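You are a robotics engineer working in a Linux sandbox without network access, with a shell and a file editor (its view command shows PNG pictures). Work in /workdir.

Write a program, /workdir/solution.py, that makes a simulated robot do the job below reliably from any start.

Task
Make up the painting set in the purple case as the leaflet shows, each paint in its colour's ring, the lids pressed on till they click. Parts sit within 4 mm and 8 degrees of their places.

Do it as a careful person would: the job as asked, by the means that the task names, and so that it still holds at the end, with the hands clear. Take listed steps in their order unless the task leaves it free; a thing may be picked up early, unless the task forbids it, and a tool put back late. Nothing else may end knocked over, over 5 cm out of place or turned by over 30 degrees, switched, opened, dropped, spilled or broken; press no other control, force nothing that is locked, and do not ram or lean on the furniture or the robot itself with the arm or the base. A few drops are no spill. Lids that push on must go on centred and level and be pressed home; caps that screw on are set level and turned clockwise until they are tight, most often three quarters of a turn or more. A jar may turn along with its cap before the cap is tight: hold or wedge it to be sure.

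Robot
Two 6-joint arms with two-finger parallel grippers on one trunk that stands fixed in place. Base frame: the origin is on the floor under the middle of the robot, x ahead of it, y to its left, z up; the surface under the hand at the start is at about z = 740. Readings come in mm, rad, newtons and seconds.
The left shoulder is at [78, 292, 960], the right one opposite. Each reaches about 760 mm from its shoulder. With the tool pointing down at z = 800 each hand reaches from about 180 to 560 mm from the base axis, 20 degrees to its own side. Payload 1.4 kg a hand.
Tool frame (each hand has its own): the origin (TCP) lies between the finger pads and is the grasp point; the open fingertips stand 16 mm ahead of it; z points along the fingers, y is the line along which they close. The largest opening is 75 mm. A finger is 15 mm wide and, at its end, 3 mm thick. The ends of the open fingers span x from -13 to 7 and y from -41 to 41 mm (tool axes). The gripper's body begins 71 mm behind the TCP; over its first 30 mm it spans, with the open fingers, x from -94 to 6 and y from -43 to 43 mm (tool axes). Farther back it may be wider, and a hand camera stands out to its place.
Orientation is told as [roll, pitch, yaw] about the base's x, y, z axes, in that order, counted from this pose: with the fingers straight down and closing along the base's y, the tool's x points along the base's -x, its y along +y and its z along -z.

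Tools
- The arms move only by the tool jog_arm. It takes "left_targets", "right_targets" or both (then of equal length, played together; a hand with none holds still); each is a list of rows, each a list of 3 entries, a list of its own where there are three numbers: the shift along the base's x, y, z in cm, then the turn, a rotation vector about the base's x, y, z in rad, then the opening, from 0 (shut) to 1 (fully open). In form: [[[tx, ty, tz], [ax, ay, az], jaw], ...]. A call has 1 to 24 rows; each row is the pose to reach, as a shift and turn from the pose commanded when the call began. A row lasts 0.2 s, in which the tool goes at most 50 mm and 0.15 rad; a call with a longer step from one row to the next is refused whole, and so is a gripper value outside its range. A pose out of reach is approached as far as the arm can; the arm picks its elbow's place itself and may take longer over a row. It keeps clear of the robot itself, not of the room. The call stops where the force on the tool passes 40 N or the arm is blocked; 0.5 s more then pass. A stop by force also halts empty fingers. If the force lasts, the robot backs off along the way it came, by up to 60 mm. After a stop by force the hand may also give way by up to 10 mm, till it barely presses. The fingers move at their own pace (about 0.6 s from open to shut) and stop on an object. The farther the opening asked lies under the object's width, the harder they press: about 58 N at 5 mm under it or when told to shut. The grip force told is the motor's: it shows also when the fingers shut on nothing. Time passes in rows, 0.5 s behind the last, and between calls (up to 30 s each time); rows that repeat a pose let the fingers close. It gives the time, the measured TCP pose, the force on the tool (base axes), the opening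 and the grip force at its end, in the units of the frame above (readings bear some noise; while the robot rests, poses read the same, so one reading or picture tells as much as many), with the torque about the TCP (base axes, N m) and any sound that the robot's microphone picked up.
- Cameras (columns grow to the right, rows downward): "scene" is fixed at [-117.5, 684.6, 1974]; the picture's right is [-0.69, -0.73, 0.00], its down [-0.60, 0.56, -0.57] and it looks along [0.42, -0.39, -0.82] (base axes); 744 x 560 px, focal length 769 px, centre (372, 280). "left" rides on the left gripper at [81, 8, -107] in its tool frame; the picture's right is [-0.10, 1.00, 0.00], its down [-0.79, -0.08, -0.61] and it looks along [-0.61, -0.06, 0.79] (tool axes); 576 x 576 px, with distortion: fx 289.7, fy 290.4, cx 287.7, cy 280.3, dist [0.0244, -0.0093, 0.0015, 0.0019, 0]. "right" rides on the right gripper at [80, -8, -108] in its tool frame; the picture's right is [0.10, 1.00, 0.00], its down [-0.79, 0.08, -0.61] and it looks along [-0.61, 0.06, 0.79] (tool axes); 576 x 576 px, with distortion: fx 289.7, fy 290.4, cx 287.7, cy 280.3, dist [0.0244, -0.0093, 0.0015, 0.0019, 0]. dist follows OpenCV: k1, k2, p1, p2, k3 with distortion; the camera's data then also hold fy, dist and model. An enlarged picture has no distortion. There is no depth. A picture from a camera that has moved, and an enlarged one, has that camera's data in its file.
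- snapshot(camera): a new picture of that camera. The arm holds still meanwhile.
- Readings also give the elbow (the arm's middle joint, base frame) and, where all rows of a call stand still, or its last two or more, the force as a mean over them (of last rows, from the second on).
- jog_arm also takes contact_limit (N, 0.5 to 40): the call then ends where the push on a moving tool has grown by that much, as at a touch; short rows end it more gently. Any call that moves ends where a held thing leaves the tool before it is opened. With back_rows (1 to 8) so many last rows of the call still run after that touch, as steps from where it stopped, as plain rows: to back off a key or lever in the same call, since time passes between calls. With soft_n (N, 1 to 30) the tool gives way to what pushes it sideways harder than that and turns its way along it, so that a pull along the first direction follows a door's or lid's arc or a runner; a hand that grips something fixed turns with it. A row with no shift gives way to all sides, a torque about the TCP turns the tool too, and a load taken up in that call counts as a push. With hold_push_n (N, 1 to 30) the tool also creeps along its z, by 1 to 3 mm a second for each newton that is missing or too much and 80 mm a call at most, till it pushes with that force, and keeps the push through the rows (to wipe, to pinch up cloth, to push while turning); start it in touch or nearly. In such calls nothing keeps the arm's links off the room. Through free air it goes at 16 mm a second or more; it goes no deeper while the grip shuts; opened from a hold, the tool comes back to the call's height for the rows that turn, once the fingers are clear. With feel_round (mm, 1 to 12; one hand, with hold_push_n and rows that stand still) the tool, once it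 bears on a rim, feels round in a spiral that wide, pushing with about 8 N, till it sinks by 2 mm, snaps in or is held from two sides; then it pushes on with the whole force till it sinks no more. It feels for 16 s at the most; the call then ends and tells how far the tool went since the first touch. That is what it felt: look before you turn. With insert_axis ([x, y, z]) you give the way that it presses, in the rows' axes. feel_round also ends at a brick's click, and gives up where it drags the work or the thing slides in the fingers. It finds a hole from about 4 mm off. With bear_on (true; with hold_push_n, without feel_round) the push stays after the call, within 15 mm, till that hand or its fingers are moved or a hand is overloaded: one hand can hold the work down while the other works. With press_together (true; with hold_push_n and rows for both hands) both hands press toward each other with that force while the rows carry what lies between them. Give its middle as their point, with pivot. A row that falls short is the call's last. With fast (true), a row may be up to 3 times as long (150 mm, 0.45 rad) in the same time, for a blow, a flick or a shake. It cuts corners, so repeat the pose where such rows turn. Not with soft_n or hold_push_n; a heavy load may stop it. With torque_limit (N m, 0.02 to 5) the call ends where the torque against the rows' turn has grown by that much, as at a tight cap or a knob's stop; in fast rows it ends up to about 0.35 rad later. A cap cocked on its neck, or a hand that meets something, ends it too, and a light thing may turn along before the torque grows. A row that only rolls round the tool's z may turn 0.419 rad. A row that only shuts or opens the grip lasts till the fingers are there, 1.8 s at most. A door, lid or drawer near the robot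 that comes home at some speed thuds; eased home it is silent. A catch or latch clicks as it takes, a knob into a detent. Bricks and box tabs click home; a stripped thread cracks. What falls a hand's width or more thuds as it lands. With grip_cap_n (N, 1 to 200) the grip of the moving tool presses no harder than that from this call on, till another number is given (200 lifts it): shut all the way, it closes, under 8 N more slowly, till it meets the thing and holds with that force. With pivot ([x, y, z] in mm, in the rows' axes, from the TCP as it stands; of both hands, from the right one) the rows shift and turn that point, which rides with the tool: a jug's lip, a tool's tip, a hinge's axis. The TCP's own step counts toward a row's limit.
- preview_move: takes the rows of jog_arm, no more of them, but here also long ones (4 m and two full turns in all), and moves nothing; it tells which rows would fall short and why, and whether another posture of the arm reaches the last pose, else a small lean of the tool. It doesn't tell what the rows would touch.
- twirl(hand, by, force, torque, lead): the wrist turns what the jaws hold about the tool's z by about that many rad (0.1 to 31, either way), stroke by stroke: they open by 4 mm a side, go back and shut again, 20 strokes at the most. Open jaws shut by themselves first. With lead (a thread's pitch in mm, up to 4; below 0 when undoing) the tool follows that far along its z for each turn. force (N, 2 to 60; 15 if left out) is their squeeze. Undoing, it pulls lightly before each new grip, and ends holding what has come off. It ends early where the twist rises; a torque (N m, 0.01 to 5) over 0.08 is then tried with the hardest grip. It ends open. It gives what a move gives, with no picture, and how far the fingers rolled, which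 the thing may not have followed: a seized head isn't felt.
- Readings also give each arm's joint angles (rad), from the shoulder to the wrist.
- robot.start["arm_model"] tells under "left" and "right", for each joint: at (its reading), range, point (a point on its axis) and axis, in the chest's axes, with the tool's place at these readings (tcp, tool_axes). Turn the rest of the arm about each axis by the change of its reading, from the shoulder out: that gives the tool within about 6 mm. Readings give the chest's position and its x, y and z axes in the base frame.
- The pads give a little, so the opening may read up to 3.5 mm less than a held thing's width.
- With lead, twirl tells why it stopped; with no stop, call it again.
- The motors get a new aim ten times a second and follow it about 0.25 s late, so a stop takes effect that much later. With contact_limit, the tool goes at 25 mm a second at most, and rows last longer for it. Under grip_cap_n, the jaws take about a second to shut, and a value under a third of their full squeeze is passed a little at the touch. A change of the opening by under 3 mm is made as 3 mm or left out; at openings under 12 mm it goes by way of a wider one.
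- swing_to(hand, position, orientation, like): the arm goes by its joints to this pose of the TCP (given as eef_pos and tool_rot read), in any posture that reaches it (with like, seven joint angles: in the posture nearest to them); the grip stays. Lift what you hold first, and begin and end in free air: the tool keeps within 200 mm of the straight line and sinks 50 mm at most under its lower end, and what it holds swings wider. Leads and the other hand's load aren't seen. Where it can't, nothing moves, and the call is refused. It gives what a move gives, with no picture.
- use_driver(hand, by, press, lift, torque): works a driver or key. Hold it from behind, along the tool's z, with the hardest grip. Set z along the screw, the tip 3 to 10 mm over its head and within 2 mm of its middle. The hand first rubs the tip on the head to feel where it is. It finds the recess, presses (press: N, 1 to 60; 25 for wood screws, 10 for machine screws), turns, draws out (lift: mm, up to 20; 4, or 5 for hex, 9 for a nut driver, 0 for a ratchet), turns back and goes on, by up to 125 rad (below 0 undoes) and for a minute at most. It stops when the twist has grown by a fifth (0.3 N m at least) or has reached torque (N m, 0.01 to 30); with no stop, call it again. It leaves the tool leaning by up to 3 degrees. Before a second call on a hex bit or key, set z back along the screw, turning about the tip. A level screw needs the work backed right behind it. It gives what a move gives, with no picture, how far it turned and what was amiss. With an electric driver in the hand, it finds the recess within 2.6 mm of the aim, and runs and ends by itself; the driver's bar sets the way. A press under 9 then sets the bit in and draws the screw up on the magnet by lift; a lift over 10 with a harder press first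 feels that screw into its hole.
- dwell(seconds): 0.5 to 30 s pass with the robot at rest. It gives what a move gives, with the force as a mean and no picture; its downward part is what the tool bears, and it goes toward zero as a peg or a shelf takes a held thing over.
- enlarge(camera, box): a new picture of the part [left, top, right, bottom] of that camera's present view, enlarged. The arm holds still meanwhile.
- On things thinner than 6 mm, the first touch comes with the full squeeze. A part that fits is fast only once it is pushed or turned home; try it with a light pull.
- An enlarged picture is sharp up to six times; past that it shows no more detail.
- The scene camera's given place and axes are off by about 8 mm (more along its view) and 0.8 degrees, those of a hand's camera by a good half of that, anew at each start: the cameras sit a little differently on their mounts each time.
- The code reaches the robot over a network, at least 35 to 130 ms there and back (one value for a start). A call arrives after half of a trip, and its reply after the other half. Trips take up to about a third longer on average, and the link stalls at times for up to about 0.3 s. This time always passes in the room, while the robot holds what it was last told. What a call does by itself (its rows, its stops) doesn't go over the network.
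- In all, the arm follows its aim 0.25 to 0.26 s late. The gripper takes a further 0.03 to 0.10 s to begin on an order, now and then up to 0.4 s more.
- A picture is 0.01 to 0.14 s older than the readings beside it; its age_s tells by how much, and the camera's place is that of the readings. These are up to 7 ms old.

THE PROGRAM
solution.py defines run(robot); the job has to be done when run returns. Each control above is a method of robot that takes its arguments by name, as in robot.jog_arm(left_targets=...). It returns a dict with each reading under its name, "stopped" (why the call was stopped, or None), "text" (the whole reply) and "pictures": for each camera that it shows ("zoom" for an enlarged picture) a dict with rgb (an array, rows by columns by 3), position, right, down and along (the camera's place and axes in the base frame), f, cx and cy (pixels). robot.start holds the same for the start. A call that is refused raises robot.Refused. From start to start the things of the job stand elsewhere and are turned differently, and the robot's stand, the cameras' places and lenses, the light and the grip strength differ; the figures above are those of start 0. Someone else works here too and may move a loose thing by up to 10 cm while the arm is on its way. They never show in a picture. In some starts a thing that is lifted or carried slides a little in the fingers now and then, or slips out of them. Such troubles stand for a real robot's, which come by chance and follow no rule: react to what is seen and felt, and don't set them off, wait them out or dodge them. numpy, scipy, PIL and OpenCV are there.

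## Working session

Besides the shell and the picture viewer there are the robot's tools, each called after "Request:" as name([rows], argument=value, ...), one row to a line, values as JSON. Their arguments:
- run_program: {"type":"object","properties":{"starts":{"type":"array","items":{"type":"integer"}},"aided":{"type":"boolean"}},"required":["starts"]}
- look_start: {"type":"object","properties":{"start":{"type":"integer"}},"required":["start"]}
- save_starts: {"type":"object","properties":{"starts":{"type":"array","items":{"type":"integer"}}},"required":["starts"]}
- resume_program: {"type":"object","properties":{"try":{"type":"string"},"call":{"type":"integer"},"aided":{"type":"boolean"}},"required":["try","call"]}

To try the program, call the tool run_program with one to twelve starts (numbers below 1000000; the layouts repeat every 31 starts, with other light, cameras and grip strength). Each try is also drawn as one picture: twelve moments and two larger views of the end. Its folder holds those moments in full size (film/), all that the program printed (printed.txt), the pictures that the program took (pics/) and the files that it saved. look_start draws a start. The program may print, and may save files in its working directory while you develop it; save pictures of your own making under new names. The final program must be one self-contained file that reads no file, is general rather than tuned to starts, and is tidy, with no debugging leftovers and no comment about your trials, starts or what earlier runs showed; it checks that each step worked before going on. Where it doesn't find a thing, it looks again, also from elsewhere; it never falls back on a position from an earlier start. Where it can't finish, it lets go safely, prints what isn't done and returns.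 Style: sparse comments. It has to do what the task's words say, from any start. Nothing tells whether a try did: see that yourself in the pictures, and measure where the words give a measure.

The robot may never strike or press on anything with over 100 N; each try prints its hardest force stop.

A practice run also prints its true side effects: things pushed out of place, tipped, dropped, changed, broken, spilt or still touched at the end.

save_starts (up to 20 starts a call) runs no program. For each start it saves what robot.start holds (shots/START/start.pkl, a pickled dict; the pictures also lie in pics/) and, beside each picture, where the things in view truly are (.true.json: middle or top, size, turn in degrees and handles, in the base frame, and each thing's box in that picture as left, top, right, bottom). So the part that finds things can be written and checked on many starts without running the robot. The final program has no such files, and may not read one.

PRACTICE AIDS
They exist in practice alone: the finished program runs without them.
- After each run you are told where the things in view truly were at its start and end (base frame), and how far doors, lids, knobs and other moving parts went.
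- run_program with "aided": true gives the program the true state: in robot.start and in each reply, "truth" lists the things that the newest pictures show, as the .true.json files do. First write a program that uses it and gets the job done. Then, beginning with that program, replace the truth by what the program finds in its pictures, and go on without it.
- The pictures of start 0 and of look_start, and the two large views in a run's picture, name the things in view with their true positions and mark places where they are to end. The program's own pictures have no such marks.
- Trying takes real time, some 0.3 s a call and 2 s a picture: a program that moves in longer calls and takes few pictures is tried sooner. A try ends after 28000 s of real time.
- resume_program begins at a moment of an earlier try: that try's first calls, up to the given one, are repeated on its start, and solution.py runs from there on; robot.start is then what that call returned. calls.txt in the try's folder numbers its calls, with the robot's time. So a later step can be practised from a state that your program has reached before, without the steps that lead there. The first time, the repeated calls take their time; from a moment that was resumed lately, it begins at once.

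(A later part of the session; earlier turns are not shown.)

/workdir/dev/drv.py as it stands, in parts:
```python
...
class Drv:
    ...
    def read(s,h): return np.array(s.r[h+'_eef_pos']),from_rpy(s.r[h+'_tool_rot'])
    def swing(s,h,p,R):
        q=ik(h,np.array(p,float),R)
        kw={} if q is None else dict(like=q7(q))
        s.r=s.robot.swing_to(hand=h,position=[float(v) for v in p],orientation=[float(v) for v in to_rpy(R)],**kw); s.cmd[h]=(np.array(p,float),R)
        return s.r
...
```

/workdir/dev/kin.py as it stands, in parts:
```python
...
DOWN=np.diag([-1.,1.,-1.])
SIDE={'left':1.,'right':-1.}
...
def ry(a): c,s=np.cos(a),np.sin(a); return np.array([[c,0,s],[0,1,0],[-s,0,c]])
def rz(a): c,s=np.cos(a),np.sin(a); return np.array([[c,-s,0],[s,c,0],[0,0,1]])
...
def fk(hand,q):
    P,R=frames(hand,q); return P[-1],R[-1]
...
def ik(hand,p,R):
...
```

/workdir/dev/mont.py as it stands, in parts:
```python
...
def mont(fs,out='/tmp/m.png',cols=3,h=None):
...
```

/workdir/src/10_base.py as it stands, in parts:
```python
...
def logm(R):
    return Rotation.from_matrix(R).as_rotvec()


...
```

```bash
cd /workdir && cat src/30_case.py && cat dev/kin.py dev/drv.py dev/cam.py dev/common.py dev/mont.py dev/build.py && wc src/15_shapes.py
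```

```text
# The case in its own frame: x along the row of rings, y toward it, z from the table.
FLOOR, FOAM, RING, RIM = 8.0, 16.0, 16.3, 17.6
FIGURES = {"star": (-68, 3), "butterfly": (0, 3), "daisy": (68, 3),
           "frog": (-68, -61), "heart": (0, -61), "paw": (68, -61)}
PAINTS = {"red": (-112, 68), "yellow": (-56, 68), "green": (0, 68), "blue": (56, 68), "pink": (112, 68)}
SLOTS = {"slot 1": (-128, -28), "slot 2": (128, -28)}
COLOURS = {"red": (205, 50, 45), "yellow": (225, 185, 40), "green": (60, 155, 75), "blue": (60, 125, 195),
           "pink": (235, 130, 155), "wood": (170, 130, 75), "foam": (100, 55, 125)}
TINT = {k: np.log(np.add(c, 10.0)) - np.log(np.add(c, 10.0)).mean() for k, c in COLOURS.items()}


def slot_outline():
    a = np.linspace(0, np.pi / 2, 5)
    quarter = np.r_[np.c_[15 + 6 * np.cos(a), 11 + 6 * np.sin(a)], [[5.75, 17], [5.75, 63.7]]]
    half = np.r_[quarter, quarter[::-1] * [-1, 1]]
    return np.r_[half, -half]


class CaseModel:
    GRID = 0.25

    def __init__(self):
        self.holes = {k: outline(POCKETS[k]) + c for k, c in FIGURES.items()}
        self.holes.update({k: slot_outline() + c for k, c in SLOTS.items()})
        self.holes.update({k: circle(15.7) + c for k, c in PAINTS.items()})
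        cut = np.zeros((int(216 / self.GRID), int(328 / self.GRID)), np.uint8)
        for P in self.holes.values():
            cv2.fillPoly(cut, [np.round(self.cell(P) * 16).astype(np.int32)], 1, shift=4)
        self.inside = cv2.distanceTransform(cut, cv2.DIST_L2, 5) * self.GRID
        self.lips = {k: (resample(P, 2.5), outward(resample(P, 2.5))) for k, P in self.holes.items()}

    def cell(self, P):
        return (P[..., :2] + [164, 108]) / self.GRID - 0.5

    def depth_in_hole(self, P):
        return sample(self.inside, self.cell(P).reshape(-1, P.shape[-2], 2)).reshape(P.shape[:-1])

    def purple(self, P, eye):
        """Whether the foam is what shows at the points P of its top, seen from eye."""
        below = P + (P - eye) * (FOAM - FLOOR) / (eye[2] - FOAM)
        ok = (abs(P[..., :2]) < [154, 98]).all(-1)
        ok &= (self.depth_in_hole(P) == 0) | (self.depth_in_hole(below) == 0)
        for c in PAINTS.values():
            ok &= abs(norm(P[..., :2] - c) - 19) > 3
        return ok

    def edges(self, eye, filled):
        """The foam's borders that show from eye: points, directions into the foam, colours beyond."""
        parts = [(lifted(circle(22, 40) + c, RING), circle(1, 40), k) for k, c in PAINTS.items()]
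        for axis, half, length in ((0, 154, 98), (1, 98, 154)):
            for sign in (-1, 1):
                P = np.zeros((length // 2, 2))
                P[:, axis], P[:, 1 - axis] = sign * half, np.linspace(4 - length, length - 4, len(P))
                N = np.zeros_like(P)
                N[:, axis] = -sign
                parts.append((lifted(P, RIM if eye[axis] * sign > half else FOAM), N, "wood"))
        for name, (P, N) in self.lips.items():
            if name in filled or name in PAINTS:
                continue
            far = ((P - eye[:2]) * N).sum(1) > 0
            z = np.where(far, FLOOR, FOAM)
            other = lifted(P, z) + (lifted(P, z) - eye) * ((FOAM + FLOOR - 2 * z) / (z - eye[2]))[:, None]
            ok = self.depth_in_hole(other - lifted(N, 0)) > 1
            parts.append((lifted(P, z)[ok], N[ok], "wood"))
        return (np.concatenate([p[0] for p in parts]), lifted(np.concatenate([p[1] for p in parts]), 0),
                np.concatenate([np.tile(TINT[p[2]], (len(p[0]), 1)) for p in parts]))


CASE = CaseModel()


def align_case_roughly(view, cam, prior):
    """Brings the camera's pose in the case's frame near by matching blurred maps of purple."""
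    seen = np.clip((purpleness(view.log) - 0.12) / 0.16, 0, 1).astype(np.float32)
    first = cam
    X, Y = np.meshgrid(np.arange(-210, 211, 3.0), np.arange(-156, 157, 3.0))
    P = np.stack([X, Y, np.full_like(X, FOAM)], -1)
    for blur in (7, 7, 7, 4, 4, 4, 4, 2.5, 2.5, 2.5, 1.5, 1.5):
        u = view.project(cam, P)
        ok = view.shows(u).astype(np.float32)
        if ok.sum() < 300:
            break
        cover = cv2.GaussianBlur(ok, (0, 0), blur) + 1e-3
        have, want = [cv2.GaussianBlur(m * ok, (0, 0), blur) / cover
                      for m in (sample(seen, u), CASE.purple(P, cam[:3, 3]).astype(np.float32))]
        gy, gx = np.gradient((have + want) / 2, 3.0)
        use = (ok > 0) & (cover > 0.5)
        d = P[use] - cam[:3, 3]
        g = np.c_[gx[use], gy[use], -(gx[use] * d[:, 0] + gy[use] * d[:, 1]) / d[:, 2]]
        x = robust_step(np.c_[g, np.cross(d, g)], (have - want)[use], prior * blur ** 2,
                        between(cam, first), 0.2)[0]
        cam = nudged(cam, x)
    return cam


def align_case(view, cam, prior, filled=(), reaches=(9, 6, 4, 3)):
    """Fits the camera's pose in the case's frame to the foam's borders.

    Gives the pose, its information matrix, and the count and share of the border points that agree."""
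    first, H, good, share = cam, np.zeros((6, 6)), 0, 0.0
    for reach in reaches:
        P, N, beyond = CASE.edges(cam[:3, 3], filled)
        u, n = view.normals(cam, P, np.cross(UP, N), N)
        shown = view.shows(u) & view.shows(u + 3 * n) & view.shows(u - 3 * n)
        if shown.sum() < 20:
            return cam, H, 0, 0.0
        P, u, n, beyond = P[shown], u[shown], n[shown], beyond[shown]
        change = unit(TINT["foam"] - beyond)
        offset, strength, before, behind = scan(view, u, n, reach, change)
        ok = (strength > 0.1) & (purpleness(behind) > 0.08)
        ok &= (unit(before - before.mean(1, keepdims=True)) * unit(beyond)).sum(1) > 0.3
        if ok.sum() < 20:
            return cam, H, 0, 0.0
        g = view.slopes(cam, P[ok], n[ok])
        x, H, r = robust_step(-np.c_[g, np.cross(P[ok] - cam[:3, 3], g)], offset[ok], prior,
                              between(cam, first), max(0.6, reach / 5))
        cam = nudged(cam, x)
        good = int((abs(r) < 1).sum())
        share = good / shown.sum()
    return cam, H / 4, good, share
import numpy as np
from scipy.spatial.transform import Rotation as Rot
DOWN=np.diag([-1.,1.,-1.])
SIDE={'left':1.,'right':-1.}
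def rx(a): c,s=np.cos(a),np.sin(a); return np.array([[1,0,0],[0,c,-s],[0,s,c]])
def ry(a): c,s=np.cos(a),np.sin(a); return np.array([[c,0,s],[0,1,0],[-s,0,c]])
def rz(a): c,s=np.cos(a),np.sin(a); return np.array([[c,-s,0],[s,c,0],[0,0,1]])
def from_rpy(r): return Rot.from_euler('xyz',r).as_matrix()@DOWN
def to_rpy(R): return Rot.from_matrix(R@DOWN).as_euler('xyz')
def expm(v): return Rot.from_rotvec(v).as_matrix()
def logm(R): return Rot.from_matrix(R).as_rotvec()
def frames(hand,q):
    s=SIDE[hand]
    R1=rz(-s*q[0]); p1=np.array([60,300*s,960.])
    p2=p1+R1@[20,0,0]; R2=R1@ry(q[1])
    p3=p2+R2@[0,0,264]; R3=R2@ry(q[2])
    p4=p3+R3@[-60,0,245]; R4=R3@ry(q[3])
    p5=p4+R4@[0,0,74]; R5=R4@rx(-s*(q[4]-np.pi/2))
    R6=R5@rz(-s*q[5]); p6=p5+R6@[44,0,166.3]
    return [p1,p2,p3,p4,p5,p6],[R1,R2,R3,R4,R5,R6]
def fk(hand,q):
    P,R=frames(hand,q); return P[-1],R[-1]
LO=np.array([-2.58,-1.53,0.25,-1.53,0.04,-2.05]);HI=np.array([3.0,2.05,3.05,1.53,3.1,2.05])
def ik(hand,p,R):
    s=SIDE[hand]
    w=p-R@[44,0,166.3]-[60,300*s,960]
    a=np.arctan2(w[1],w[0]); R1=rz(a); w=R1.T@w; M=R1.T@R
    pitch=np.arctan2(M[0,2],M[2,2])%(2*np.pi); side=-np.arcsin(M[1,2])
    N=(ry(pitch)@rx(side)).T@M; roll=np.arctan2(N[1,0],N[0,0])
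    u,v=w[0]-20-74*np.sin(pitch),w[2]-74*np.cos(pitch)
    d=np.hypot(u,v); L1,L2=264.,np.hypot(60,245)
    c=(d*d-L1*L1-L2*L2)/(2*L1*L2)
    if abs(c)>1: return None
    e=np.arccos(c)
    q2=np.arctan2(u,v)-np.arctan2(L2*np.sin(e),L1+L2*c); q3=e+np.arctan2(60,245)
    q=np.array([-s*a,q2,q3,pitch-q2-q3,np.pi/2-s*side,-s*roll])
    return q if (q>=LO).all() and (q<=HI).all() else None
def q6(r,hand): return np.delete(np.array(r[hand+'_joint angles']),2)
def q7(q): return list(np.insert(q,2,0.))
import numpy as np, pickle
from kin import *
class Drv:
    def __init__(s,robot):
        s.robot=robot; s.r=robot.start; s.log=[]
        s.cmd={h:s.read(h) for h in SIDE}; s.jaw={h:1.0 for h in SIDE}
    def read(s,h): return np.array(s.r[h+'_eef_pos']),from_rpy(s.r[h+'_tool_rot'])
    def swing(s,h,p,R):
        q=ik(h,np.array(p,float),R)
        kw={} if q is None else dict(like=q7(q))
        s.r=s.robot.swing_to(hand=h,position=[float(v) for v in p],orientation=[float(v) for v in to_rpy(R)],**kw); s.cmd[h]=(np.array(p,float),R)
        return s.r
    def move(s,h,p,R=None,jaw=None,step=40,astep=.14,hold=0,**kw):
        p0,R0=s.cmd[h]; p=np.array(p,float); R=R0 if R is None else R
        if jaw is not None: s.jaw[h]=jaw
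        w=logm(R@R0.T); n=int(max(1,np.ceil(np.linalg.norm(p-p0)/step),np.ceil(np.linalg.norm(w)/astep)))
        rows=[[((p-p0)*k/n/10).tolist(),(w*k/n).tolist(),s.jaw[h]] for k in range(1,n+1)]
        rows+=rows[-1:]*hold
        s.r=s.robot.jog_arm(**{h+'_targets':rows},**kw); s.cmd[h]=(p,R)
        return s.r
    def show(s,h,tag=''):
        p,R=s.read(h); c,C=s.cmd[h]
        print(tag,'t',s.r['clock'],'pos',p,'err',np.round(p-c,1),np.round(np.degrees(logm(R@C.T)),2),'F',s.r[h+'_force'],'open',s.r[h+'_opening'],s.r[h+'_gripper_force'],s.r['stopped'])
    def pic(s,cam,box=None,tag=''):
        if box is None: p=s.robot.snapshot(camera=cam)['pictures'][cam]
        else: p=s.robot.enlarge(camera=cam,box=[float(b) for b in box])['pictures']['zoom']
        s.log.append(dict(cam=cam,pic=p,tag=tag,r={k:v for k,v in s.r.items() if k not in('pictures','text')}))
        return p
    def zoom_at(s,cam,P,size,tag=''):
        if cam=='scene': c=s.robot.start['pictures']['scene']; C=np.array([c['right'],c['down'],c['along']]); o=c['position']
        else:
            c=s.robot.start['pictures'][cam]; p0=np.array(s.robot.start[cam+'_eef_pos']);R0=from_rpy(s.robot.start[cam+'_tool_rot'])
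            p,R=s.read(cam); D=R@R0.T
            C=np.array([c['right'],c['down'],c['along']])@D.T; o=p+D@(c['position']-p0)
        v=C@(np.array(P)-o); u=c['f']*v[:2]/v[2]+[c['cx'],c['cy']]; h=c['f']*size/2/v[2]
        H,W=c['rgb'].shape[:2]; hw=h*W/H
        u=np.clip(u,[hw,h],[W-hw,H-h])
        return s.pic(cam,[u[0]-hw,u[1]-h,u[0]+hw,u[1]+h],tag)
    def save(s): pickle.dump(s.log,open('log.pkl','wb'))
import numpy as np, cv2
from kin import *
from scipy.ndimage import map_coordinates
class Cam:
    def __init__(s,p):
        s.rgb=p['rgb']; s.o=np.array(p['position'],float)
        C=np.array([p['right'],p['down'],p['along']],float); u,_,vt=np.linalg.svd(C); s.C=u@vt
        s.f=p['f']; s.c=np.array([p['cx'],p['cy']])-0.5
    def proj(s,P):
        v=(np.asarray(P)-s.o)@s.C.T; return s.f*v[...,:2]/v[...,2:]+s.c
    def ray(s,u):
        u=np.asarray(u,float); return np.concatenate([(u-s.c)/s.f,np.ones(u.shape[:-1]+(1,))],-1)@s.C
    def plane(s,u,z):
        d=s.ray(u); return s.o+d*((z-s.o[2])/d[...,2:])
    def moved(s,x,about=None):
        import copy
        n=copy.copy(s); D=expm(x[3:6]); about=s.o if about is None else about
        n.o=about+D@(s.o-about)+x[:3]; n.C=s.C@D.T; return n
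    def ortho(s,c,yaw,z,w,h,res):
        X,Y=np.meshgrid(np.arange(-w/2,w/2,res)+res/2,-(np.arange(-h/2,h/2,res)+res/2))
        P=np.stack([X,Y,0*X],-1)@rz(yaw).T+[c[0],c[1],z]
        u=s.proj(P).astype(np.float32); return cv2.remap(s.rgb,u[...,0],u[...,1],cv2.INTER_CUBIC)
import json,pickle,numpy as np
def truth(s):
    T={}
    for c in ['scene','left','right']:
        for t in json.load(open(f'/workdir/shots/{s}/pics/000_{c}.true.json'))['things']:
            T[(t['name'],tuple(t['centre']))]=t
    return list(T.values())
def start(s): return pickle.load(open(f'/workdir/shots/{s}/start.pkl','rb'))
import sys
from PIL import Image, ImageDraw
def mont(fs,out='/tmp/m.png',cols=3,h=None):
    ims=[Image.open(f).convert('RGB') if isinstance(f,str) else Image.fromarray(f) for f in fs]
    if h: ims=[i.resize((int(i.width*h/i.height),h),Image.LANCZOS) for i in ims]
    W=max(i.width for i in ims);H=max(i.height for i in ims)
    im=Image.new('RGB',(W*min(cols,len(ims)),H*((len(ims)+cols-1)//cols)))
    for k,i in enumerate(ims):
        if isinstance(fs[k],str): ImageDraw.Draw(i).text((3,3),fs[k].split('/')[-1],fill=(255,255,0))
        im.paste(i,((k%cols)*W,(k//cols)*H))
    im.save(out)
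if __name__=='__main__':
    mont(sys.argv[3:],cols=int(sys.argv[1]),h=int(sys.argv[2]) or None)
import glob,sys
def text(upto='99'):
    return ''.join(open(f).read() for f in sorted(glob.glob('/workdir/src/*.py')) if f.split('/')[-1][:2]<=upto)
if __name__=='__main__':
    open('/workdir/dev/core.py','w').write(text())
  30  600 2755 src/15_shapes.py
```

```bash
cd /workdir && cat dev/c1.py dev/c3.py dev/c4.py dev/plot.py; ls start0/pics runs/008_start6 runs/008_start6/pics | head -40; cat shots/0/pics/000_scene.true.json | head -60
```

```text
import sys,pickle,time; sys.path.insert(0,'dev')
from core import *
from kin import from_rpy,q6,fk
from mont import mont
def mask(v,h,r):
    tool=pose(r[h+'_eef_pos'],from_rpy(r[h+'_tool_rot'])); y=r[h+'_opening']/2
    for s in(-1,1):
        v.hide(v.project(v.given,apply(tool,[[7,s*y,16],[7,s*(y+3),16],[-10,s*y,16],[7,s*(y+28),-58],[-70,s*y,-58],[7,s*y,-58]])),16)
    v.hide(v.project(v.given,apply(tool,[[7,70,-55],[7,-70,-55],[7,70,-110],[7,-70,-110]])),16)
out={}
for s in(6,12,25,21):
    L=pickle.load(open(f'runs/008_start{s}/log.pkl','rb')); T=L[-1]['truth'][0]
    case=flat(*T['centre'][:2],T['yaw']*DEG); ims=[]; out[s]=[]; t=time.time()
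    for l in L[:-1]:
        v=View(l['pic']); h=l['cam']
        if h!='scene': mask(v,h,l['r'])
        cam=inv(case)@v.given
        cam=align_case_roughly(v,cam,stiffness(15,4))
        cam,H,good,share=align_case(v,cam,stiffness(10,3))
        out[s].append(dict(h=h,cam=cam,H=H,good=good,share=share,given=v.given,r=l['r'],case=case,cmd=l.get('cmd')))
        if share<.6 or len(out[s])%16==2:
            im=v.rgb.copy()
            for u in v.project(cam,CASE.edges(cam[:3,3],())[0]): cv2.circle(im,tuple((np.clip(u,-99,999)*16).round().astype(int)),12,(0,255,255),-1,cv2.LINE_AA,4)
            im[v.hidden>0]//=2; ims.append(im)
    print(s,round(time.time()-t,1),[round(o['share'],2) for o in out[s]])
    if s==12: mont(ims[:8],cols=4,h=500)
pickle.dump(out,open('dev/cal.pkl','wb'))
import sys,pickle,time; sys.path.insert(0,'dev')
from core import *
from kin import from_rpy,q6,fk,frames,ik
import kin
kin.LO-=1;kin.HI+=1
np.set_printoptions(suppress=True,precision=2,linewidth=190)
D=pickle.load(open('/workdir/dev/cal.pkl','rb'))
def axes(h,Rs):
    s=SIDE[h]; return [-s*Rs[0][:,2],Rs[1][:,1],Rs[2][:,1],Rs[3][:,1],-s*Rs[4][:,0],-s*Rs[5][:,2]]
def grav(h,q):
    P,Rs=frames(h,q); A=axes(h,Rs)
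    C=[(P[1]+P[2])/2,(P[2]+P[3])/2,(P[3]+P[4])/2,P[4]+Rs[4]@[0,0,20],P[4]+Rs[5]@[5,0,70]]; m=[1.2,1.0,.45,.4,.6]
    return np.array([sum(np.cross(C[k]-P[j],[0,0,-9.81*m[k]])@A[j] for k in range(5) if k+1>=j) for j in range(6)])/1000
def build(s,h):
    M=[o for o in D[s] if o['h']==h]; prev=None
    for o in M:
        tool=pose(o['r'][h+'_eef_pos'],from_rpy(o['r'][h+'_tool_rot'])); o['tool']=tool
        o['q']=q6(o['r'],h); o['mount']=inv(tool)@o['given']; o['g']=grav(h,o['q'])
        o['q']=ik(h,tool[:3,3],tool[:3,:3])
        o['dir']=np.zeros(6) if prev is None else np.sign(o['q']-prev); prev=o['q']
        o['L']=np.linalg.cholesky(np.linalg.inv(np.linalg.inv(o['H'])+np.linalg.inv(stiffness(.1,.03)))).T
    return M[1:]
def res(x,M,h,mode,raw=False):
    out=[]
    for o in M:
        q=o['q']+x[:6]*DEG
        if 'g' in mode: q=q+x[15:21]*DEG*o['g']
        if 'd' in mode: q=q+x[21:27]*DEG*o['dir']
        if 's' in mode: q=q+x[27:33]*DEG*np.tanh(o['g']/.05)
        if 'k' in mode: q=q+x[33:39]*DEG*(o['q']-[.6,.6,1.4,1.1,1.57,0])
        T=pose(*fk(h,q))@nudged(o['mount'],np.r_[x[6:9],x[9:12]*DEG])
        if 'b' in mode: T=pose((60,300*SIDE[h],920))@pose((0,0,x[41]),expm([x[39]*DEG,x[40]*DEG,0]))@pose((-60,-300*SIDE[h],-920))@T
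        e=between(o['cam'],inv(nudged(o['case'],np.r_[x[12:14],0,0,0,x[14]*DEG]))@T)
        if raw:
            t=o['cam']@inv(o['mount']); Rw=o['case'][:3,:3]
            e=between(t,nudged(o['cam'],e)@inv(o['mount'])); out.append(np.r_[Rw@e[:3],Rw@e[3:]/DEG])
        else: out.append(o['L']@e)
    if raw: return np.array(out)
    return np.r_[np.concatenate(out),x/np.r_[[3]*6,4,4,4,.6,.6,.6,.4,.4,.4,[1]*24,1,1,3]]
if __name__=='__main__':
  for s in D:
   for h in SIDE:
    M=build(s,h)
    for mode in sys.argv[1:]:
        r=least_squares(res,np.zeros(42),args=(M,h,mode),loss='soft_l1'); x=r.x; E=res(x,M,h,mode,True)
        print(s,h,mode,'cost',round(r.cost),'rms',E.std(0),'off',x[:6],'mount',x[6:12])
        for c,a in(('g',15),('d',21),('s',27),('k',33),('b',39)):
            if c in mode: print('      ',c,x[a:a+6])
from c3 import *
def fk2(h,q,l):
    s=SIDE[h]
    R1=rz(-s*q[0]); p1=np.array([60,300*s,960.+l[3]])
    p2=p1+R1@[20+l[0],l[4],0]; R2=R1@rx(l[5]*DEG/5)@ry(q[1])
    p3=p2+R2@[0,0,264+l[1]]; R3=R2@ry(q[2])
    p4=p3+R3@[-60,0,245+l[2]]; R4=R3@ry(q[3])
    p5=p4+R4@[0,0,74]; R5=R4@rx(-s*(q[4]-np.pi/2))
    R6=R5@rz(-s*q[5]); return p5+R6@[44,0,166.3],R6
def feats(o,h,mode):
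    # columns: effect on tool twist (world)
    q=o['q']; P,Rs=frames(h,q); A=axes(h,Rs); c=o['given'][:3,3]
    J=np.array([np.r_[np.cross(A[j],c-P[j]),A[j]] for j in range(6)]).T*DEG
    R=Rs[5]; own=[J,np.r_[R,0*R]*1.3,np.r_[0*R,R]*DEG*.2]; own[0]=J*3
    own[1]*=3
    com=[J*o['g']*.5,J*o['dir']*.1,J*np.tanh(o['g']/.05)*.2]
    if 'L' in mode: own.append(np.array([np.r_[v,0,0,0] for v in(Rs[0][:,0],Rs[1][:,2],Rs[2][:,2],UP,Rs[0][:,1])]).T)
    if 'G' in mode: own.append(J*o['g']*.3)
    if 'D' in mode: own.append(J*o['dir']*.1)
    if 'S' in mode: own.append(J*np.tanh(o['g']/.05)*.2)
    if 'K' in mode: own.append(J*(q-[.6,.6,1.4,1.1,1.57,0])*.5)
    if 'H' in mode: own+= [J*np.sin(2*q)*.3,J*np.cos(2*q)*.3]
    if 'B' in mode: own.append(np.array([np.r_[np.cross(a,c-P[0]),a] for a in np.eye(3)[:2]]).T*DEG*.3)
    if 'F' in mode: own.append(np.r_[o['given'][:3,2]*(c[2]-756)/abs(o['given'][2,2])*.01,0,0,0][:,None])
    return np.concatenate(own,1),np.concatenate(com,1)
sets=[]
for s in D:
  for h in SIDE:
    M=build(s,h); x=least_squares(res,np.zeros(42),args=(M,h,''),loss='soft_l1').x
    for o in M:
        T=pose(*fk(h,o['q']+x[:6]*DEG))@nudged(o['mount'],np.r_[x[6:9],x[9:12]*DEG])
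        o['e']=between(T,nudged(o['case'],np.r_[x[12:14],0,0,0,x[14]*DEG])@o['cam'])
        Rc=np.kron(np.eye(2),o['case'][:3,:3]); o['W']=o['L']@Rc.T
    sets.append((h,M))
for mode in ['','L','G','D','S','K','H','B','F','LF','LGF','LGFDS','LGFDSKHB']:
    A=[];b=[];W=[]
    for k,(h,M) in enumerate(sets):
        for o in M:
            own,com=feats(o,h,mode); n=own.shape[1]; row=np.zeros((6,18+n*len(sets))); row[:,:18]=com; row[:,18+k*n:18+k*n+n]=own
            A.append(row);b.append(o['e']);W.append(o['W'])
    A=np.array(A);b=np.array(b);W=np.array(W)
    Aw=(W@A).reshape(-1,A.shape[2]); bw=(W@b[...,None]).ravel()
    x=np.linalg.solve(Aw.T@Aw/2+np.eye(A.shape[2]),Aw.T@bw/2); r=b-A@x
    v=np.array([o['tool'][:3,3]-o['given'][:3,3] for h,M in sets for o in M]); rt=r[:,:3]+np.cross(r[:,3:],v)
    print(mode,'chi',np.round((bw-Aw@x).std(),2),rt.std(0),r[:,3:].std(0)/DEG, x[:6]*.5,x[6:12]*.1,x[12:18]*.2)
    if mode in('L','F'): print(x[18:].reshape(8,-1)[:,12:].T)
import numpy as np,cv2
def panel(series,W=340,H=300,title='',line=True):
    im=np.full((H,W,3),255,np.uint8); X=np.concatenate([np.asarray(s[0],float) for s in series]);Y=np.concatenate([np.asarray(s[1],float) for s in series])
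    x0,x1,y0,y1=np.nanmin(X),np.nanmax(X)+1e-9,np.nanmin(Y),np.nanmax(Y)+1e-9
    f=lambda x,y:(int(30+(x-x0)/(x1-x0)*(W-40)),int(H-20-(y-y0)/(y1-y0)*(H-40)))
    if y0<0<y1: cv2.line(im,f(x0,0),f(x1,0),(200,200,200))
    if x0<0<x1: cv2.line(im,f(0,y0),f(0,y1),(200,200,200))
    for s,c in zip(series,[(220,0,0),(0,0,220),(0,150,0),(200,120,0),(150,0,150),(0,150,150)]):
        P=[f(x,y) for x,y in zip(*s) if np.isfinite(x+y)]
        if line: cv2.polylines(im,[np.array(P)],False,c,1,cv2.LINE_AA)
        for p in P: cv2.circle(im,p,2,c,-1)
    cv2.putText(im,f'{title} x[{x0:.3g},{x1:.3g}] y[{y0:.3g},{y1:.3g}]',(3,12),0,.4,(0,0,0)); return im
runs/008_start6:
calls.txt
film
film.png
log.pkl
pics
printed.txt
solution.py

runs/008_start6/pics:
000_left.json
000_left.png
000_right.json
000_right.png
000_scene.json
000_scene.png
003_zoom.json
003_zoom.png
008_zoom.json
008_zoom.png
012_zoom.json
012_zoom.png
015_zoom.json
015_zoom.png
019_zoom.json
019_zoom.png
022_zoom.json
022_zoom.png
025_zoom.json
025_zoom.png
029_zoom.json
029_zoom.png
032_zoom.json
032_zoom.png
036_zoom.json
036_zoom.png
039_zoom.json
039_zoom.png
043_zoom.json
043_zoom.png
{"time_s": 0.0, "things": [{"name": "painting set case", "centre": [519.0, 75.0, 749.0], "size": [320.0, 208.0, 18.0], "yaw": -90.0, "tilt": 0, "foot_top_z": [740.0, 758.0], "box": [290, 195, 424, 355]}, {"name": "chunky plaster star", "centre": [751.0, 430.0, 749.0], "size": [43.0, 41.0, 18.0], "yaw": -16.0, "tilt": 0, "foot_top_z": [740.0, 758.0], "box": [157, 292, 181, 315]}, {"name": "chunky plaster butterfly", "centre": [330.0, -10.0, 749.0], "size": [53.0, 43.0, 19.0], "yaw": 98.0, "tilt": 0, "foot_top_z": [740.0, 759.0]}, {"name": "chunky plaster daisy", "centre": [692.0, 288.0, 749.0], "size": [43.0, 40.0, 18.0], "yaw": 69.0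, "tilt": 0, "foot_top_z": [740.0, 758.0], "box": [235, 268, 258, 291]}, {"name": "chunky plaster frog", "centre": [669.0, 529.0, 749.0], "size": [50.0, 37.0, 18.0], "yaw": -77.0, "tilt": 0, "foot_top_z": [740.0, 758.0], "box": [135, 350, 162, 377]}, {"name": "chunky plaster heart", "centre": [681.0, 101.0, 749.0], "size": [53.0, 54.0, 18.0], "yaw": -42.0, "tilt": 0, "foot_top_z": [740.0, 758.0], "box": [310, 217, 337, 243]}, {"name": "chunky plaster paw", "centre": [469.0, 499.0, 752.0], "size": [42.0, 47.0, 18.0], "yaw": 176.0, "tilt": 0, "foot_top_z": [743.0, 761.0], "box": [214, 414, 242, 440]}, {"name": "red paint pot", "centre": [381.0, -142.0, 755.0], "size": [30.0, 30.0, 30.0], "yaw": 10.0, "tilt": 0, "foot_top_z": [740.0, 770.0], "box": [515, 238, 526, 251]}, {"name": "yellow paint pot", "centre": [419.0, -233.0, 755.0], "size": [30.0, 30.0, 30.0], "yaw": 163.0, "tilt": 0, "foot_top_z": [740.0, 770.0], "box": [524, 203, 541, 223]}, {"name": "green paint pot", "centre": [623.0, -226.0, 755.0], "size": [30.0, 30.0, 30.0], "yaw": -80.0, "tilt": 0, "foot_top_z": [740.0, 770.0]}, {"name": "blue paint pot", "centre": [711.0, 18.0, 755.0], "size": [30.0, 30.0, 30.0], "yaw": 70.0, "tilt": 0, "foot_top_z": [740.0, 770.0], "box": [337, 189, 352, 208]}, {"name": "pink paint pot", "centre": [689.0, -152.0, 755.0], "size": [30.0, 30.0, 30.0], "yaw": -175.0, "tilt": 0, "foot_top_z": [740.0, 770.0], "box": [403, 153, 414, 171]}, {"name": "chunky paint brush", "centre": [356.0, 398.0, 757.0], "size": [10.0, 10.0, 125.0], "yaw": -174.0, "tilt": 90, "foot_top_z": [752.0, 762.0], "box": [288, 405, 342, 461]}, {"name": "chunky paint brush", "centre": [400.0, 403.0, 757.0], "size": [10.0, 10.0, 125.0], "yaw": -174.0, "tilt": 90, "foot_top_z": [752.0, 762.0], "box": [269, 390, 324, 444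]}, {"name": "paint pot lid", "centre": [373.0, 76.0, 746.0], "size": [36.0, 36.0, 12.0], "yaw": -158.0, "tilt": 0, "foot_top_z": [740.0, 752.0], "box": [435, 308, 452, 327]}, {"name": "paint pot lid", "centre": [365.0, -302.0, 746.0], "size": [36.0, 36.0, 12.0], "yaw": -96.0, "tilt": 0, "foot_top_z": [740.0, 752.0], "box": [565, 205, 583, 221]}]}
```

View /workdir/start0/pics/000_scene.png

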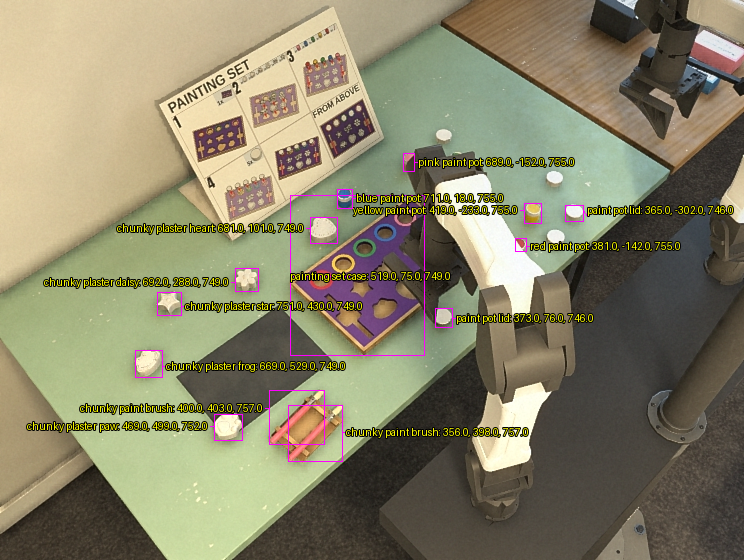

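View /workdir/start0/pics/000_left.png

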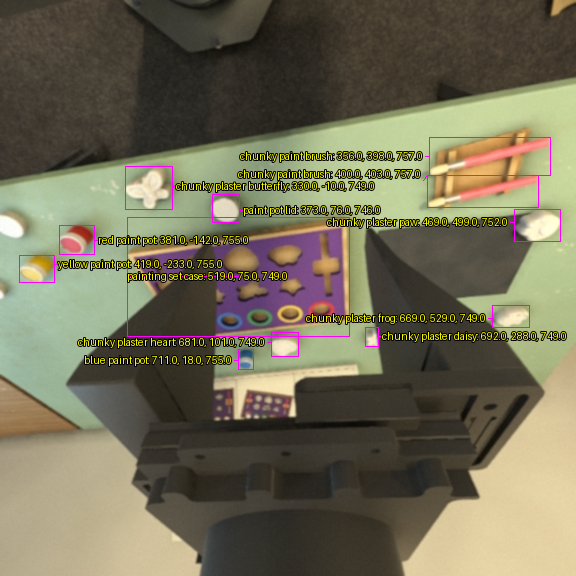

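```bash
cd /workdir && cat > solution.py <<'EOF'
import sys; sys.path.insert(0,'/workdir/dev')
from drv import *
import time
def run(robot):
    d=Drv(robot); rng=np.random.default_rng(1); log=[]; t0=time.time()
    Q={}
    for h,s in SIDE.items():
        p=np.array([540,170*s,830.]); R=rz(-s*.3)@ry(-.35)@DOWN
        d.swing(h,p,R); Q[h]=ik(h,p,R)
    def go(dqs,tag):
        kw={}
        for h in SIDE:
            p0,R0=d.cmd[h]; rows=[]
            for dq in dqs:
                p,R=fk(h,Q[h]+dq); rows.append([((p-p0)/10).tolist(),logm(R@R0.T).tolist(),1.0])
            kw[h+'_targets']=rows; d.cmd[h]=(p,R)
        d.r=robot.jog_arm(**kw)
        e=[ik(h,*d.read(h))-Q[h]-dqs[-1] for h in SIDE]
        log.append((tag,dqs[-1],e,[d.read(h)[0]-d.cmd[h][0] for h in SIDE]))
    back=np.array([.02,-.035,-.03,.03,.03,.03])
    for k in range(6):
        t=rng.normal(0,.002,6); go([t+back*f for f in (.5,1,1,.6,.3,.15,.05,0,0)],'approach')
    for k in range(4):
        t=rng.normal(0,.002,6); go([t+back*f for f in [.5,1,1]+list(np.linspace(.9,0,20))],'slow')
    go([t],'hold'); go([t],'hold'); go([t]*8,'hold')
    A=np.array([.010,.02,-.02,.018,.014,.014])
    for k in range(6):
        t=rng.normal(0,.002,6); go([t+A*f*(-1)**i for i,f in enumerate(np.linspace(1,0,12)) for _ in (0,1)],'dither')
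    go([t],'hold'); go([t],'hold')
    for k in range(6):
        t=rng.normal(0,.002,6); go([t+1.5*A*f*(-1)**i for i,f in enumerate(np.linspace(1,0,16))],'quick')
    go([t],'hold')
    for k in range(8):
        t=t+np.array([.002,.002,.002,.002,.002,.002]); go([t],'step')
    for k in range(8):
        t=t+np.array([.002,.002,.002,.002,.002,.002]); go([t],'step')
    pickle.dump(log,open('log.pkl','wb')); print(time.time()-t0,d.r['clock'])
EOF
```

```text
(no output)
```

Request:
run_program(starts=[6,12], aided=true)

```text
start 6: the program ran to its end; ended at 111 s after 46 calls; force stops 0; side effects: none; picture: runs/010_start6/film.png
truly, at the start (base frame, mm): painting set case middle [419.0, 75.0, 749.0], turned -90.0 degrees; chunky plaster star middle [629.0, 511.0, 749.0], turned -34.0 degrees; chunky plaster butterfly middle [607.0, 71.0, 749.0], turned 142.0 degrees; chunky plaster daisy middle [295.0, 531.0, 749.0], turned -39.0 degrees; chunky plaster frog middle [581.0, 198.0, 749.0], turned 118.0 degrees; chunky plaster heart middle [251.0, 171.0, 749.0], turned 8.0 degrees; chunky plaster paw middle [551.0, 441.0, 751.0], turned 137.0 degrees; red paint pot middle [502.0, -152.0, 755.0], turned -141.0 degrees; yellow paint pot middle [378.0, -234.0, 755.0], turned -24.0 degrees; green paint pot middle [627.0, -52.0, 755.0], turned -46.0 degrees; blue paint pot middle [264.0, 47.0, 755.0], turned -75.0 degrees; pink paint pot middle [252.0, -224.0, 755.0], turned -60.0 degrees; chunky paint brush middle [272.0, 400.0, 757.0], turned -174.0 degrees; chunky paint brush middle [316.0, 405.0, 757.0], turned -174.0 degrees; paint pot lid middle [249.0, -68.0, 746.0], turned 59.0 degrees; paint pot lid middle [660.0, -230.0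, 746.0], turned -151.0 degrees
truly, at the end (base frame, mm): painting set case middle [419.0, 75.0, 749.0], turned -90.0 degrees; chunky plaster star middle [629.0, 511.0, 749.0], turned -34.0 degrees; chunky plaster butterfly middle [607.0, 71.0, 749.0], turned 142.0 degrees; chunky plaster daisy middle [295.0, 531.0, 749.0], turned -39.0 degrees; chunky plaster frog middle [581.0, 198.0, 749.0], turned 118.0 degrees; chunky plaster heart middle [251.0, 171.0, 749.0], turned 8.0 degrees; chunky plaster paw middle [551.0, 441.0, 751.0], turned 137.0 degrees; red paint pot middle [502.0, -152.0, 755.0], turned -141.0 degrees; yellow paint pot middle [378.0, -234.0, 755.0], turned -24.0 degrees; green paint pot middle [627.0, -52.0, 755.0], turned -46.0 degrees; blue paint pot middle [264.0, 47.0, 755.0], turned -75.0 degrees; chunky paint brush middle [272.0, 400.0, 757.0], turned -174.0 degrees; chunky paint brush middle [316.0, 405.0, 757.0], turned -174.0 degrees; paint pot lid middle [249.0, -68.0, 746.0], turned 59.0 degrees; paint pot lid middle [660.0, -230.0, 746.0], turned -151.0 degrees; paint pot lid middle [469.0, -226.0, 746.0], turned 77.0 degrees
115.67523002624512 110.7

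start 12: the program ran to its end; ended at 112 s after 46 calls; force stops 0; side effects: none; picture: runs/010_start12/film.png
truly, at the start (base frame, mm): painting set case middle [369.0, -25.0, 749.0], turned -90.0 degrees; chunky plaster star middle [366.0, 365.0, 752.0], turned -179.0 degrees; chunky plaster butterfly middle [528.0, 16.0, 749.0], turned 147.0 degrees; chunky plaster daisy middle [447.0, 414.0, 751.0], turned 154.0 degrees; chunky plaster frog middle [578.0, 350.0, 749.0], turned 82.0 degrees; chunky plaster heart middle [340.0, 191.0, 752.0], turned -35.0 degrees; red paint pot middle [571.0, -163.0, 755.0], turned 35.0 degrees; yellow paint pot middle [563.0, -438.0, 755.0], turned 174.0 degrees; green paint pot middle [363.0, -234.0, 755.0], turned -88.0 degrees; blue paint pot middle [638.0, -305.0, 755.0], turned 142.0 degrees; pink paint pot middle [432.0, -366.0, 755.0], turned -85.0 degrees; chunky paint brush middle [202.0, 290.0, 757.0], turned 174.0 degrees; chunky paint brush middle [246.0, 286.0, 757.0], turned 174.0 degrees; paint pot lid middle [266.0, -297.0, 746.0], turned 90.0 degrees; paint pot lid middle [554.0, -98.0, 746.0], turned 164.0 degrees; paint pot lid middle [371.0, -326.0, 746.0], turned 50.0 degrees
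truly, at the end (base frame, mm): painting set case middle [369.0, -25.0, 749.0], turned -90.0 degrees; chunky plaster star middle [366.0, 365.0, 752.0], turned -179.0 degrees; chunky plaster butterfly middle [528.0, 16.0, 749.0], turned 147.0 degrees; chunky plaster daisy middle [447.0, 414.0, 751.0], turned 154.0 degrees; chunky plaster frog middle [578.0, 350.0, 749.0], turned 82.0 degrees; chunky plaster heart middle [340.0, 191.0, 752.0], turned -35.0 degrees; chunky plaster paw middle [381.0, 490.0, 749.0], turned 97.0 degrees; red paint pot middle [571.0, -163.0, 755.0], turned 35.0 degrees; yellow paint pot middle [563.0, -438.0, 755.0], turned 174.0 degrees; green paint pot middle [363.0, -234.0, 755.0], turned -88.0 degrees; blue paint pot middle [638.0, -305.0, 755.0], turned 142.0 degrees; pink paint pot middle [432.0, -366.0, 755.0], turned -85.0 degrees; chunky paint brush middle [202.0, 290.0, 757.0], turned 174.0 degrees; chunky paint brush middle [246.0, 286.0, 757.0], turned 174.0 degrees; paint pot lid middle [266.0, -297.0, 746.0], turned 90.0 degrees; paint pot lid middle [554.0, -98.0, 746.0], turned 164.0 degrees
114.36372971534729 111.8
```

```bash
cd /workdir; ls -la --time-style=full-iso runs/010*/ ; python3 -c "
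import pickle,numpy as np
np.set_printoptions(suppress=True,precision=1,linewidth=190,sign=' ',floatmode='fixed')
for l in pickle.load(open('runs/010_start6/log.pkl','rb')): print(l[0][:5].ljust(5),l[2][0]*1e3,l[3][0],'|',l[2][1]*1e3,l[3][1])
"
```

```text
runs/010_start12/:
total 1152
drwxr-xr-x  4 agent agent    4096 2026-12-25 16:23:31.433130319 +0000 .
drwxr-xr-x 17 agent agent    4096 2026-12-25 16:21:24.297125672 +0000 ..
-rw-r--r--  1 agent agent     831 1970-01-01 00:00:00.000000000 +0000 calls.txt
drwxr-xr-x  2 agent agent    4096 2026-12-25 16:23:31.421130318 +0000 film
-rw-r--r--  1 agent agent 1132700 1970-01-01 00:00:00.000000000 +0000 film.png
-rw-r--r--  1 agent agent   15650 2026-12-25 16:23:19.481904136 +0000 log.pkl
drwxr-xr-x  2 agent agent    4096 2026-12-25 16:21:24.855868348 +0000 pics
-rw-r--r--  1 agent agent      25 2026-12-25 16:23:19.481904136 +0000 printed.txt
-rw-r--r--  1 agent agent    1712 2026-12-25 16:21:24.305797451 +0000 solution.py

runs/010_start6/:
total 1264
drwxr-xr-x  4 agent agent    4096 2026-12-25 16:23:32.817130369 +0000 .
drwxr-xr-x 17 agent agent    4096 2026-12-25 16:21:24.297125672 +0000 ..
-rw-r--r--  1 agent agent     830 1970-01-01 00:00:00.000000000 +0000 calls.txt
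drwxr-xr-x  2 agent agent    4096 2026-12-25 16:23:32.805130369 +0000 film
-rw-r--r--  1 agent agent 1248691 1970-01-01 00:00:00.000000000 +0000 film.png
-rw-r--r--  1 agent agent   15650 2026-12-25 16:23:20.705129926 +0000 log.pkl
drwxr-xr-x  2 agent agent    4096 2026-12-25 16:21:24.617189352 +0000 pics
-rw-r--r--  1 agent agent      25 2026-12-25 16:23:20.705129926 +0000 printed.txt
-rw-r--r--  1 agent agent    1712 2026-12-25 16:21:24.068591535 +0000 solution.py
appro [ 4.1 -3.8 -1.8  1.6  6.0  1.8] [ 0.3 -1.3  2.3] | [  4.8 -12.8  10.9  -7.9   5.1   5.3] [-0.3  1.8  3.4]
appro [ 2.3 -6.7 -1.6 -0.1 -0.8  2.9] [ 1.0 -1.7  3.7] | [ 4.5 -4.4  1.6 -0.8  3.1  2.1] [-0.2  1.8  1.7]
appro [  3.9 -10.0   6.5  -0.6   4.0   3.8] [-1.0 -1.2  2.9] | [ 4.5 -7.6  1.4  0.3  0.1  1.6] [-0.2  2.3  3.2]
appro [  4.6 -13.2  11.9  -7.9   3.1   1.0] [-0.6 -1.7  3.2] | [ 7.7 -7.0  0.2  3.6  8.1  8.5] [-0.8  2.7  3.1]
appro [ 3.7 -3.5 -2.9  3.3  2.5  2.8] [ 0.1 -1.7  2.4] | [  1.6 -10.1   5.7  -1.8   3.4   5.5] [-0.2  0.5  3.3]
appro [ 5.4 -5.7 -4.7  1.0  5.1  6.0] [ 1.3 -2.5  4.0] | [ 4.5 -7.0 -3.3  5.0  7.2  3.2] [ 0.4  1.3  4.1]
slow  [  4.3 -10.0   7.3  -9.5   3.1   4.6] [ 0.8 -2.1  3.1] | [  3.8 -10.1   9.8  -7.1   6.4   5.0] [-0.3  1.0  2.3]
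slow  [ 3.3 -9.4  2.4 -3.2  3.0  5.1] [ 0.8 -1.7  3.9] | [ 4.2 -8.4  3.3 -4.1  4.3  3.1] [ 0.6  1.8  3.2]
slow  [  4.2 -12.2  10.1  -9.8   2.3   1.5] [ 0.3 -1.9  3.4] | [ 4.1 -4.4  1.3 -0.8  2.9  2.3] [-0.1  1.7  1.8]
slow  [ 2.6 -9.4 11.3 -7.6  3.1  2.9] [-0.7 -0.8  1.6] | [ 2.8 -6.6 -4.0 -0.2  6.7  5.1] [ 1.9  1.1  4.3]
hold  [  2.3 -11.3  14.2 -10.6   3.0   2.7] [-0.6 -0.7  1.8] | [ 2.8 -6.6 -4.0 -0.2  6.7  5.1] [ 1.9  1.1  4.3]
hold  [  2.3 -11.3  14.2 -10.6   3.0   2.7] [-0.6 -0.7  1.8] | [ 2.8 -6.6 -4.0 -0.2  6.7  5.1] [ 1.9  1.1  4.3]
hold  [  2.1 -11.1  13.5 -10.0   2.9   2.5] [-0.5 -0.6  1.9] | [ 2.7 -7.0 -2.9 -0.9  6.7  4.9] [ 1.8  1.0  4.2]
dithe [-0.1 -2.5 -4.4  6.6  0.1 -2.7] [ 0.2  0.1  2.2] | [ 1.3  2.2  0.2  2.2  1.4  0.3] [-0.9  0.2 -1.2]
dithe [ 0.9  2.4 -1.8  1.5  2.4 -0.0] [-0.1 -0.0 -0.7] | [-0.1 -1.1  8.9 -2.6 -0.2  0.9] [-1.9 -0.5 -1.9]
dithe [-2.1 -4.1  9.6 -5.3  0.2  1.3] [-0.9  1.3 -0.6] | [ 0.4  1.3 -5.7  6.6  0.5  1.8] [-0.1  0.2  0.7]
dithe [ 0.3  3.0  3.2 -4.3  4.7  0.5] [-0.2  0.7 -2.2] | [ 1.0  2.8 -3.5  3.7  2.6  0.2] [-0.2  0.0 -0.5]
dithe [ 1.7 -1.0  3.4 -3.6  4.2  2.3] [-0.1 -0.2 -0.3] | [ 0.4  2.7  9.3 -7.0 -1.0  1.1] [-1.6 -0.0 -3.6]
dithe [ 1.1  6.5 -2.6 -0.7 -0.4  0.6] [-0.0 -0.7 -2.3] | [-0.1 -3.6  2.6  0.1 -0.7 -2.4] [-0.3 -0.1  1.0]
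hold  [ 1.1  6.5 -2.6 -0.7 -0.4  0.6] [-0.0 -0.7 -2.3] | [-0.1 -3.6  2.6  0.1 -0.7 -2.4] [-0.3 -0.1  1.0]
hold  [ 1.0  6.0 -1.7 -1.2 -0.5  0.4] [-0.1 -0.6 -2.3] | [-0.1 -3.6  2.6  0.1 -0.7 -2.4] [-0.3 -0.1  1.0]
quick [ 1.7  2.2  1.8 -1.0  1.8 -0.4] [-0.7 -0.4 -1.6] | [ 0.7 -0.0 -0.1  7.4 -1.7  0.5] [-1.8  0.2 -0.3]
quick [ 0.4 -4.3  2.2 -1.5  0.5 -0.6] [ 0.2 -0.2  1.5] | [-0.0 -1.3 -2.8  3.6 -0.6 -3.9] [ 0.2 -0.0  1.3]
quick [ 1.7 -3.0 11.6 -4.3  0.9 -0.6] [-2.3 -0.1 -1.7] | [ 0.0  1.9 -8.3  5.8 -0.5 -4.0] [ 0.9  0.2  1.2]
quick [ 0.5  0.0 -2.2  1.6  2.2 -0.8] [ 0.3  0.1  0.5] | [ 3.0  2.7  0.6  2.1  1.6  2.5] [-1.4  1.0 -1.6]
quick [ 1.1 -0.7 -0.8  4.1 -1.2 -0.7] [-0.8 -0.5  0.4] | [ 1.2  0.0 -3.8  4.4 -2.0 -2.4] [-0.1  0.8  0.9]
quick [-0.8 -0.5  1.8 -2.8  1.2  0.5] [ 0.3  0.5 -0.2] | [ 3.6  3.2 -1.6  3.8  3.2  2.7] [-1.2  1.1 -1.3]
hold  [-0.0  0.7 -0.0 -1.1  0.8 -0.6] [ 0.2  0.1 -0.3] | [ 3.4  3.1 -1.4  3.7  3.1  2.5] [-1.2  1.0 -1.3]
step  [ 0.2 -2.9 -1.1  0.5 -2.3 -0.5] [ 0.4 -0.6  1.6] | [ 3.7 -1.2  1.2 -0.6  2.6  1.8] [-0.5  1.4  0.2]
step  [-0.5  1.7 -9.8  7.5 -0.3 -3.3] [ 1.1  0.0  1.6] | [ 1.0  1.0 -6.1  7.5 -1.4 -1.0] [-0.2  0.7  0.9]
step  [-0.4 -1.1 -3.6 -1.8 -3.6 -3.3] [ 1.6 -0.7  1.6] | [-0.8 -1.6 -6.0  3.1 -3.3 -2.8] [ 1.3  0.4  2.3]
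step  [-0.6 -2.9 -0.7 -4.0 -3.2 -4.6] [ 1.5 -0.4  1.7] | [-2.6 -4.3 -3.9 -1.3 -5.3 -4.6] [ 2.2 -0.1  3.2]
step  [-2.8 -4.3 -0.9 -5.5 -2.9 -0.2] [ 2.4  0.3  2.5] | [-2.9 -5.1  0.5 -2.0 -0.5  0.6] [ 1.4 -1.0  2.4]
step  [-3.8 -3.4 -1.9 -5.3 -4.4 -1.4] [ 2.6  0.5  2.3] | [-1.4 -5.1  4.4 -2.9 -1.1 -1.0] [ 0.2 -0.5  1.3]
step  [-3.7 -3.2  1.7 -7.1 -6.2 -3.3] [ 1.8  0.5  1.3] | [-2.1 -6.7  3.6 -3.6 -4.0  0.1] [ 0.7 -0.2  2.3]
step  [-6.5 -3.2  0.5 -5.0 -8.3 -6.1] [ 2.0  1.6  1.5] | [ 0.9 -2.3 -2.9  1.3  2.4 -1.0] [ 0.9  0.2  1.8]
step  [-0.3 -1.8 -0.7 -0.3 -1.8 -4.2] [ 0.5 -0.1  1.0] | [-1.7 -3.2 -3.3 -1.3 -1.1 -1.7] [ 1.9 -0.2  2.4]
step  [-2.4 -5.6  1.9 -5.1 -3.8 -6.3] [ 1.6  0.4  2.2] | [-2.6 -6.5  3.3 -7.6 -2.7 -2.6] [ 1.9 -0.4  2.3]
step  [-2.1 -5.5  2.8 -3.1 -5.3 -0.4] [ 0.7 -0.0  1.9] | [-5.0 -5.1  2.5 -2.2 -2.7 -5.1] [ 1.1 -2.0  1.8]
step  [-2.5 -6.7  4.1 -6.2 -6.8 -0.8] [ 1.1 -0.2  2.2] | [-3.6 -7.0  1.9 -5.8 -3.2 -5.7] [ 2.1 -0.9  2.9]
step  [-1.4 -5.7  5.7 -1.9 -1.3 -1.8] [-0.4  0.7  1.1] | [-3.8 -6.6  4.5 -7.7 -4.6 -6.0] [ 1.7 -0.9  2.0]
step  [-1.6 -8.7 12.1 -8.2 -2.8 -2.1] [-0.5  0.5  1.0] | [ -3.5  -8.5   7.2 -10.6  -7.9  -5.8] [ 1.6 -0.1  2.2]
step  [-1.2 -9.0  9.6 -3.4 -4.6 -3.7] [-0.9  0.2  1.7] | [-2.6 -6.7  1.0 -0.2 -3.8 -8.0] [ 1.0 -0.7  2.8]
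step  [-2.8 -7.9 10.4 -8.3 -8.5 -5.3] [-0.1  0.2  1.1] | [-3.8 -9.5  1.4 -3.6 -5.2 -0.5] [ 2.1 -0.4  4.1]
```

```bash
cd /workdir && python3 -c "
import sys,pickle; sys.path.insert(0,'dev')
from mont import mont
ims=[]
for s in (1,29):
    L=pickle.load(open(f'runs/007_start{s}/log.pkl','rb'))
    print([ (l.get('tag'),round(l['pic']['f'])) for l in L[:-1]])
    ims+=[l['pic']['rgb'] for l in L[0:1]+L[2:8]]
mont(ims[:7]+ims[7:9],cols=3,h=420)
"
```

```text
[('all', 502), ('case', 1608), ('tile', 3960), ('tile', 3976), ('tile', 3982), ('tile', 3993), ('tile', 3999), ('tile', 4016), ('chunky plaster star', 4985), ('chunky plaster butterfly', 5047), ('chunky plaster daisy', 4940), ('chunky plaster frog', 5020), ('chunky plaster heart', 5075), ('chunky plaster paw', 5002), ('red paint pot', 4881), ('yellow paint pot', 4856), ('green paint pot', 4870), ('blue paint pot', 4844), ('pink paint pot', 4870), ('chunky paint brush', 3773), ('chunky paint brush', 3777), ('paint pot lid', 4914), ('paint pot lid', 4932)]
[('all', 501), ('case', 1694), ('tile', 4249), ('tile', 4249), ('tile', 4199), ('tile', 4205), ('tile', 4154), ('tile', 4159), ('chunky plaster star', 5278), ('chunky plaster butterfly', 5292), ('chunky plaster daisy', 5119), ('chunky plaster frog', 5213), ('chunky plaster heart', 5175), ('chunky plaster paw', 5175), ('red paint pot', 5100), ('yellow paint pot', 5204), ('green paint pot', 5156), ('blue paint pot', 5271), ('pink paint pot', 5165), ('chunky paint brush', 3879), ('chunky paint brush', 3901), ('paint pot lid', 5168), ('paint pot lid', 5292)]
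```

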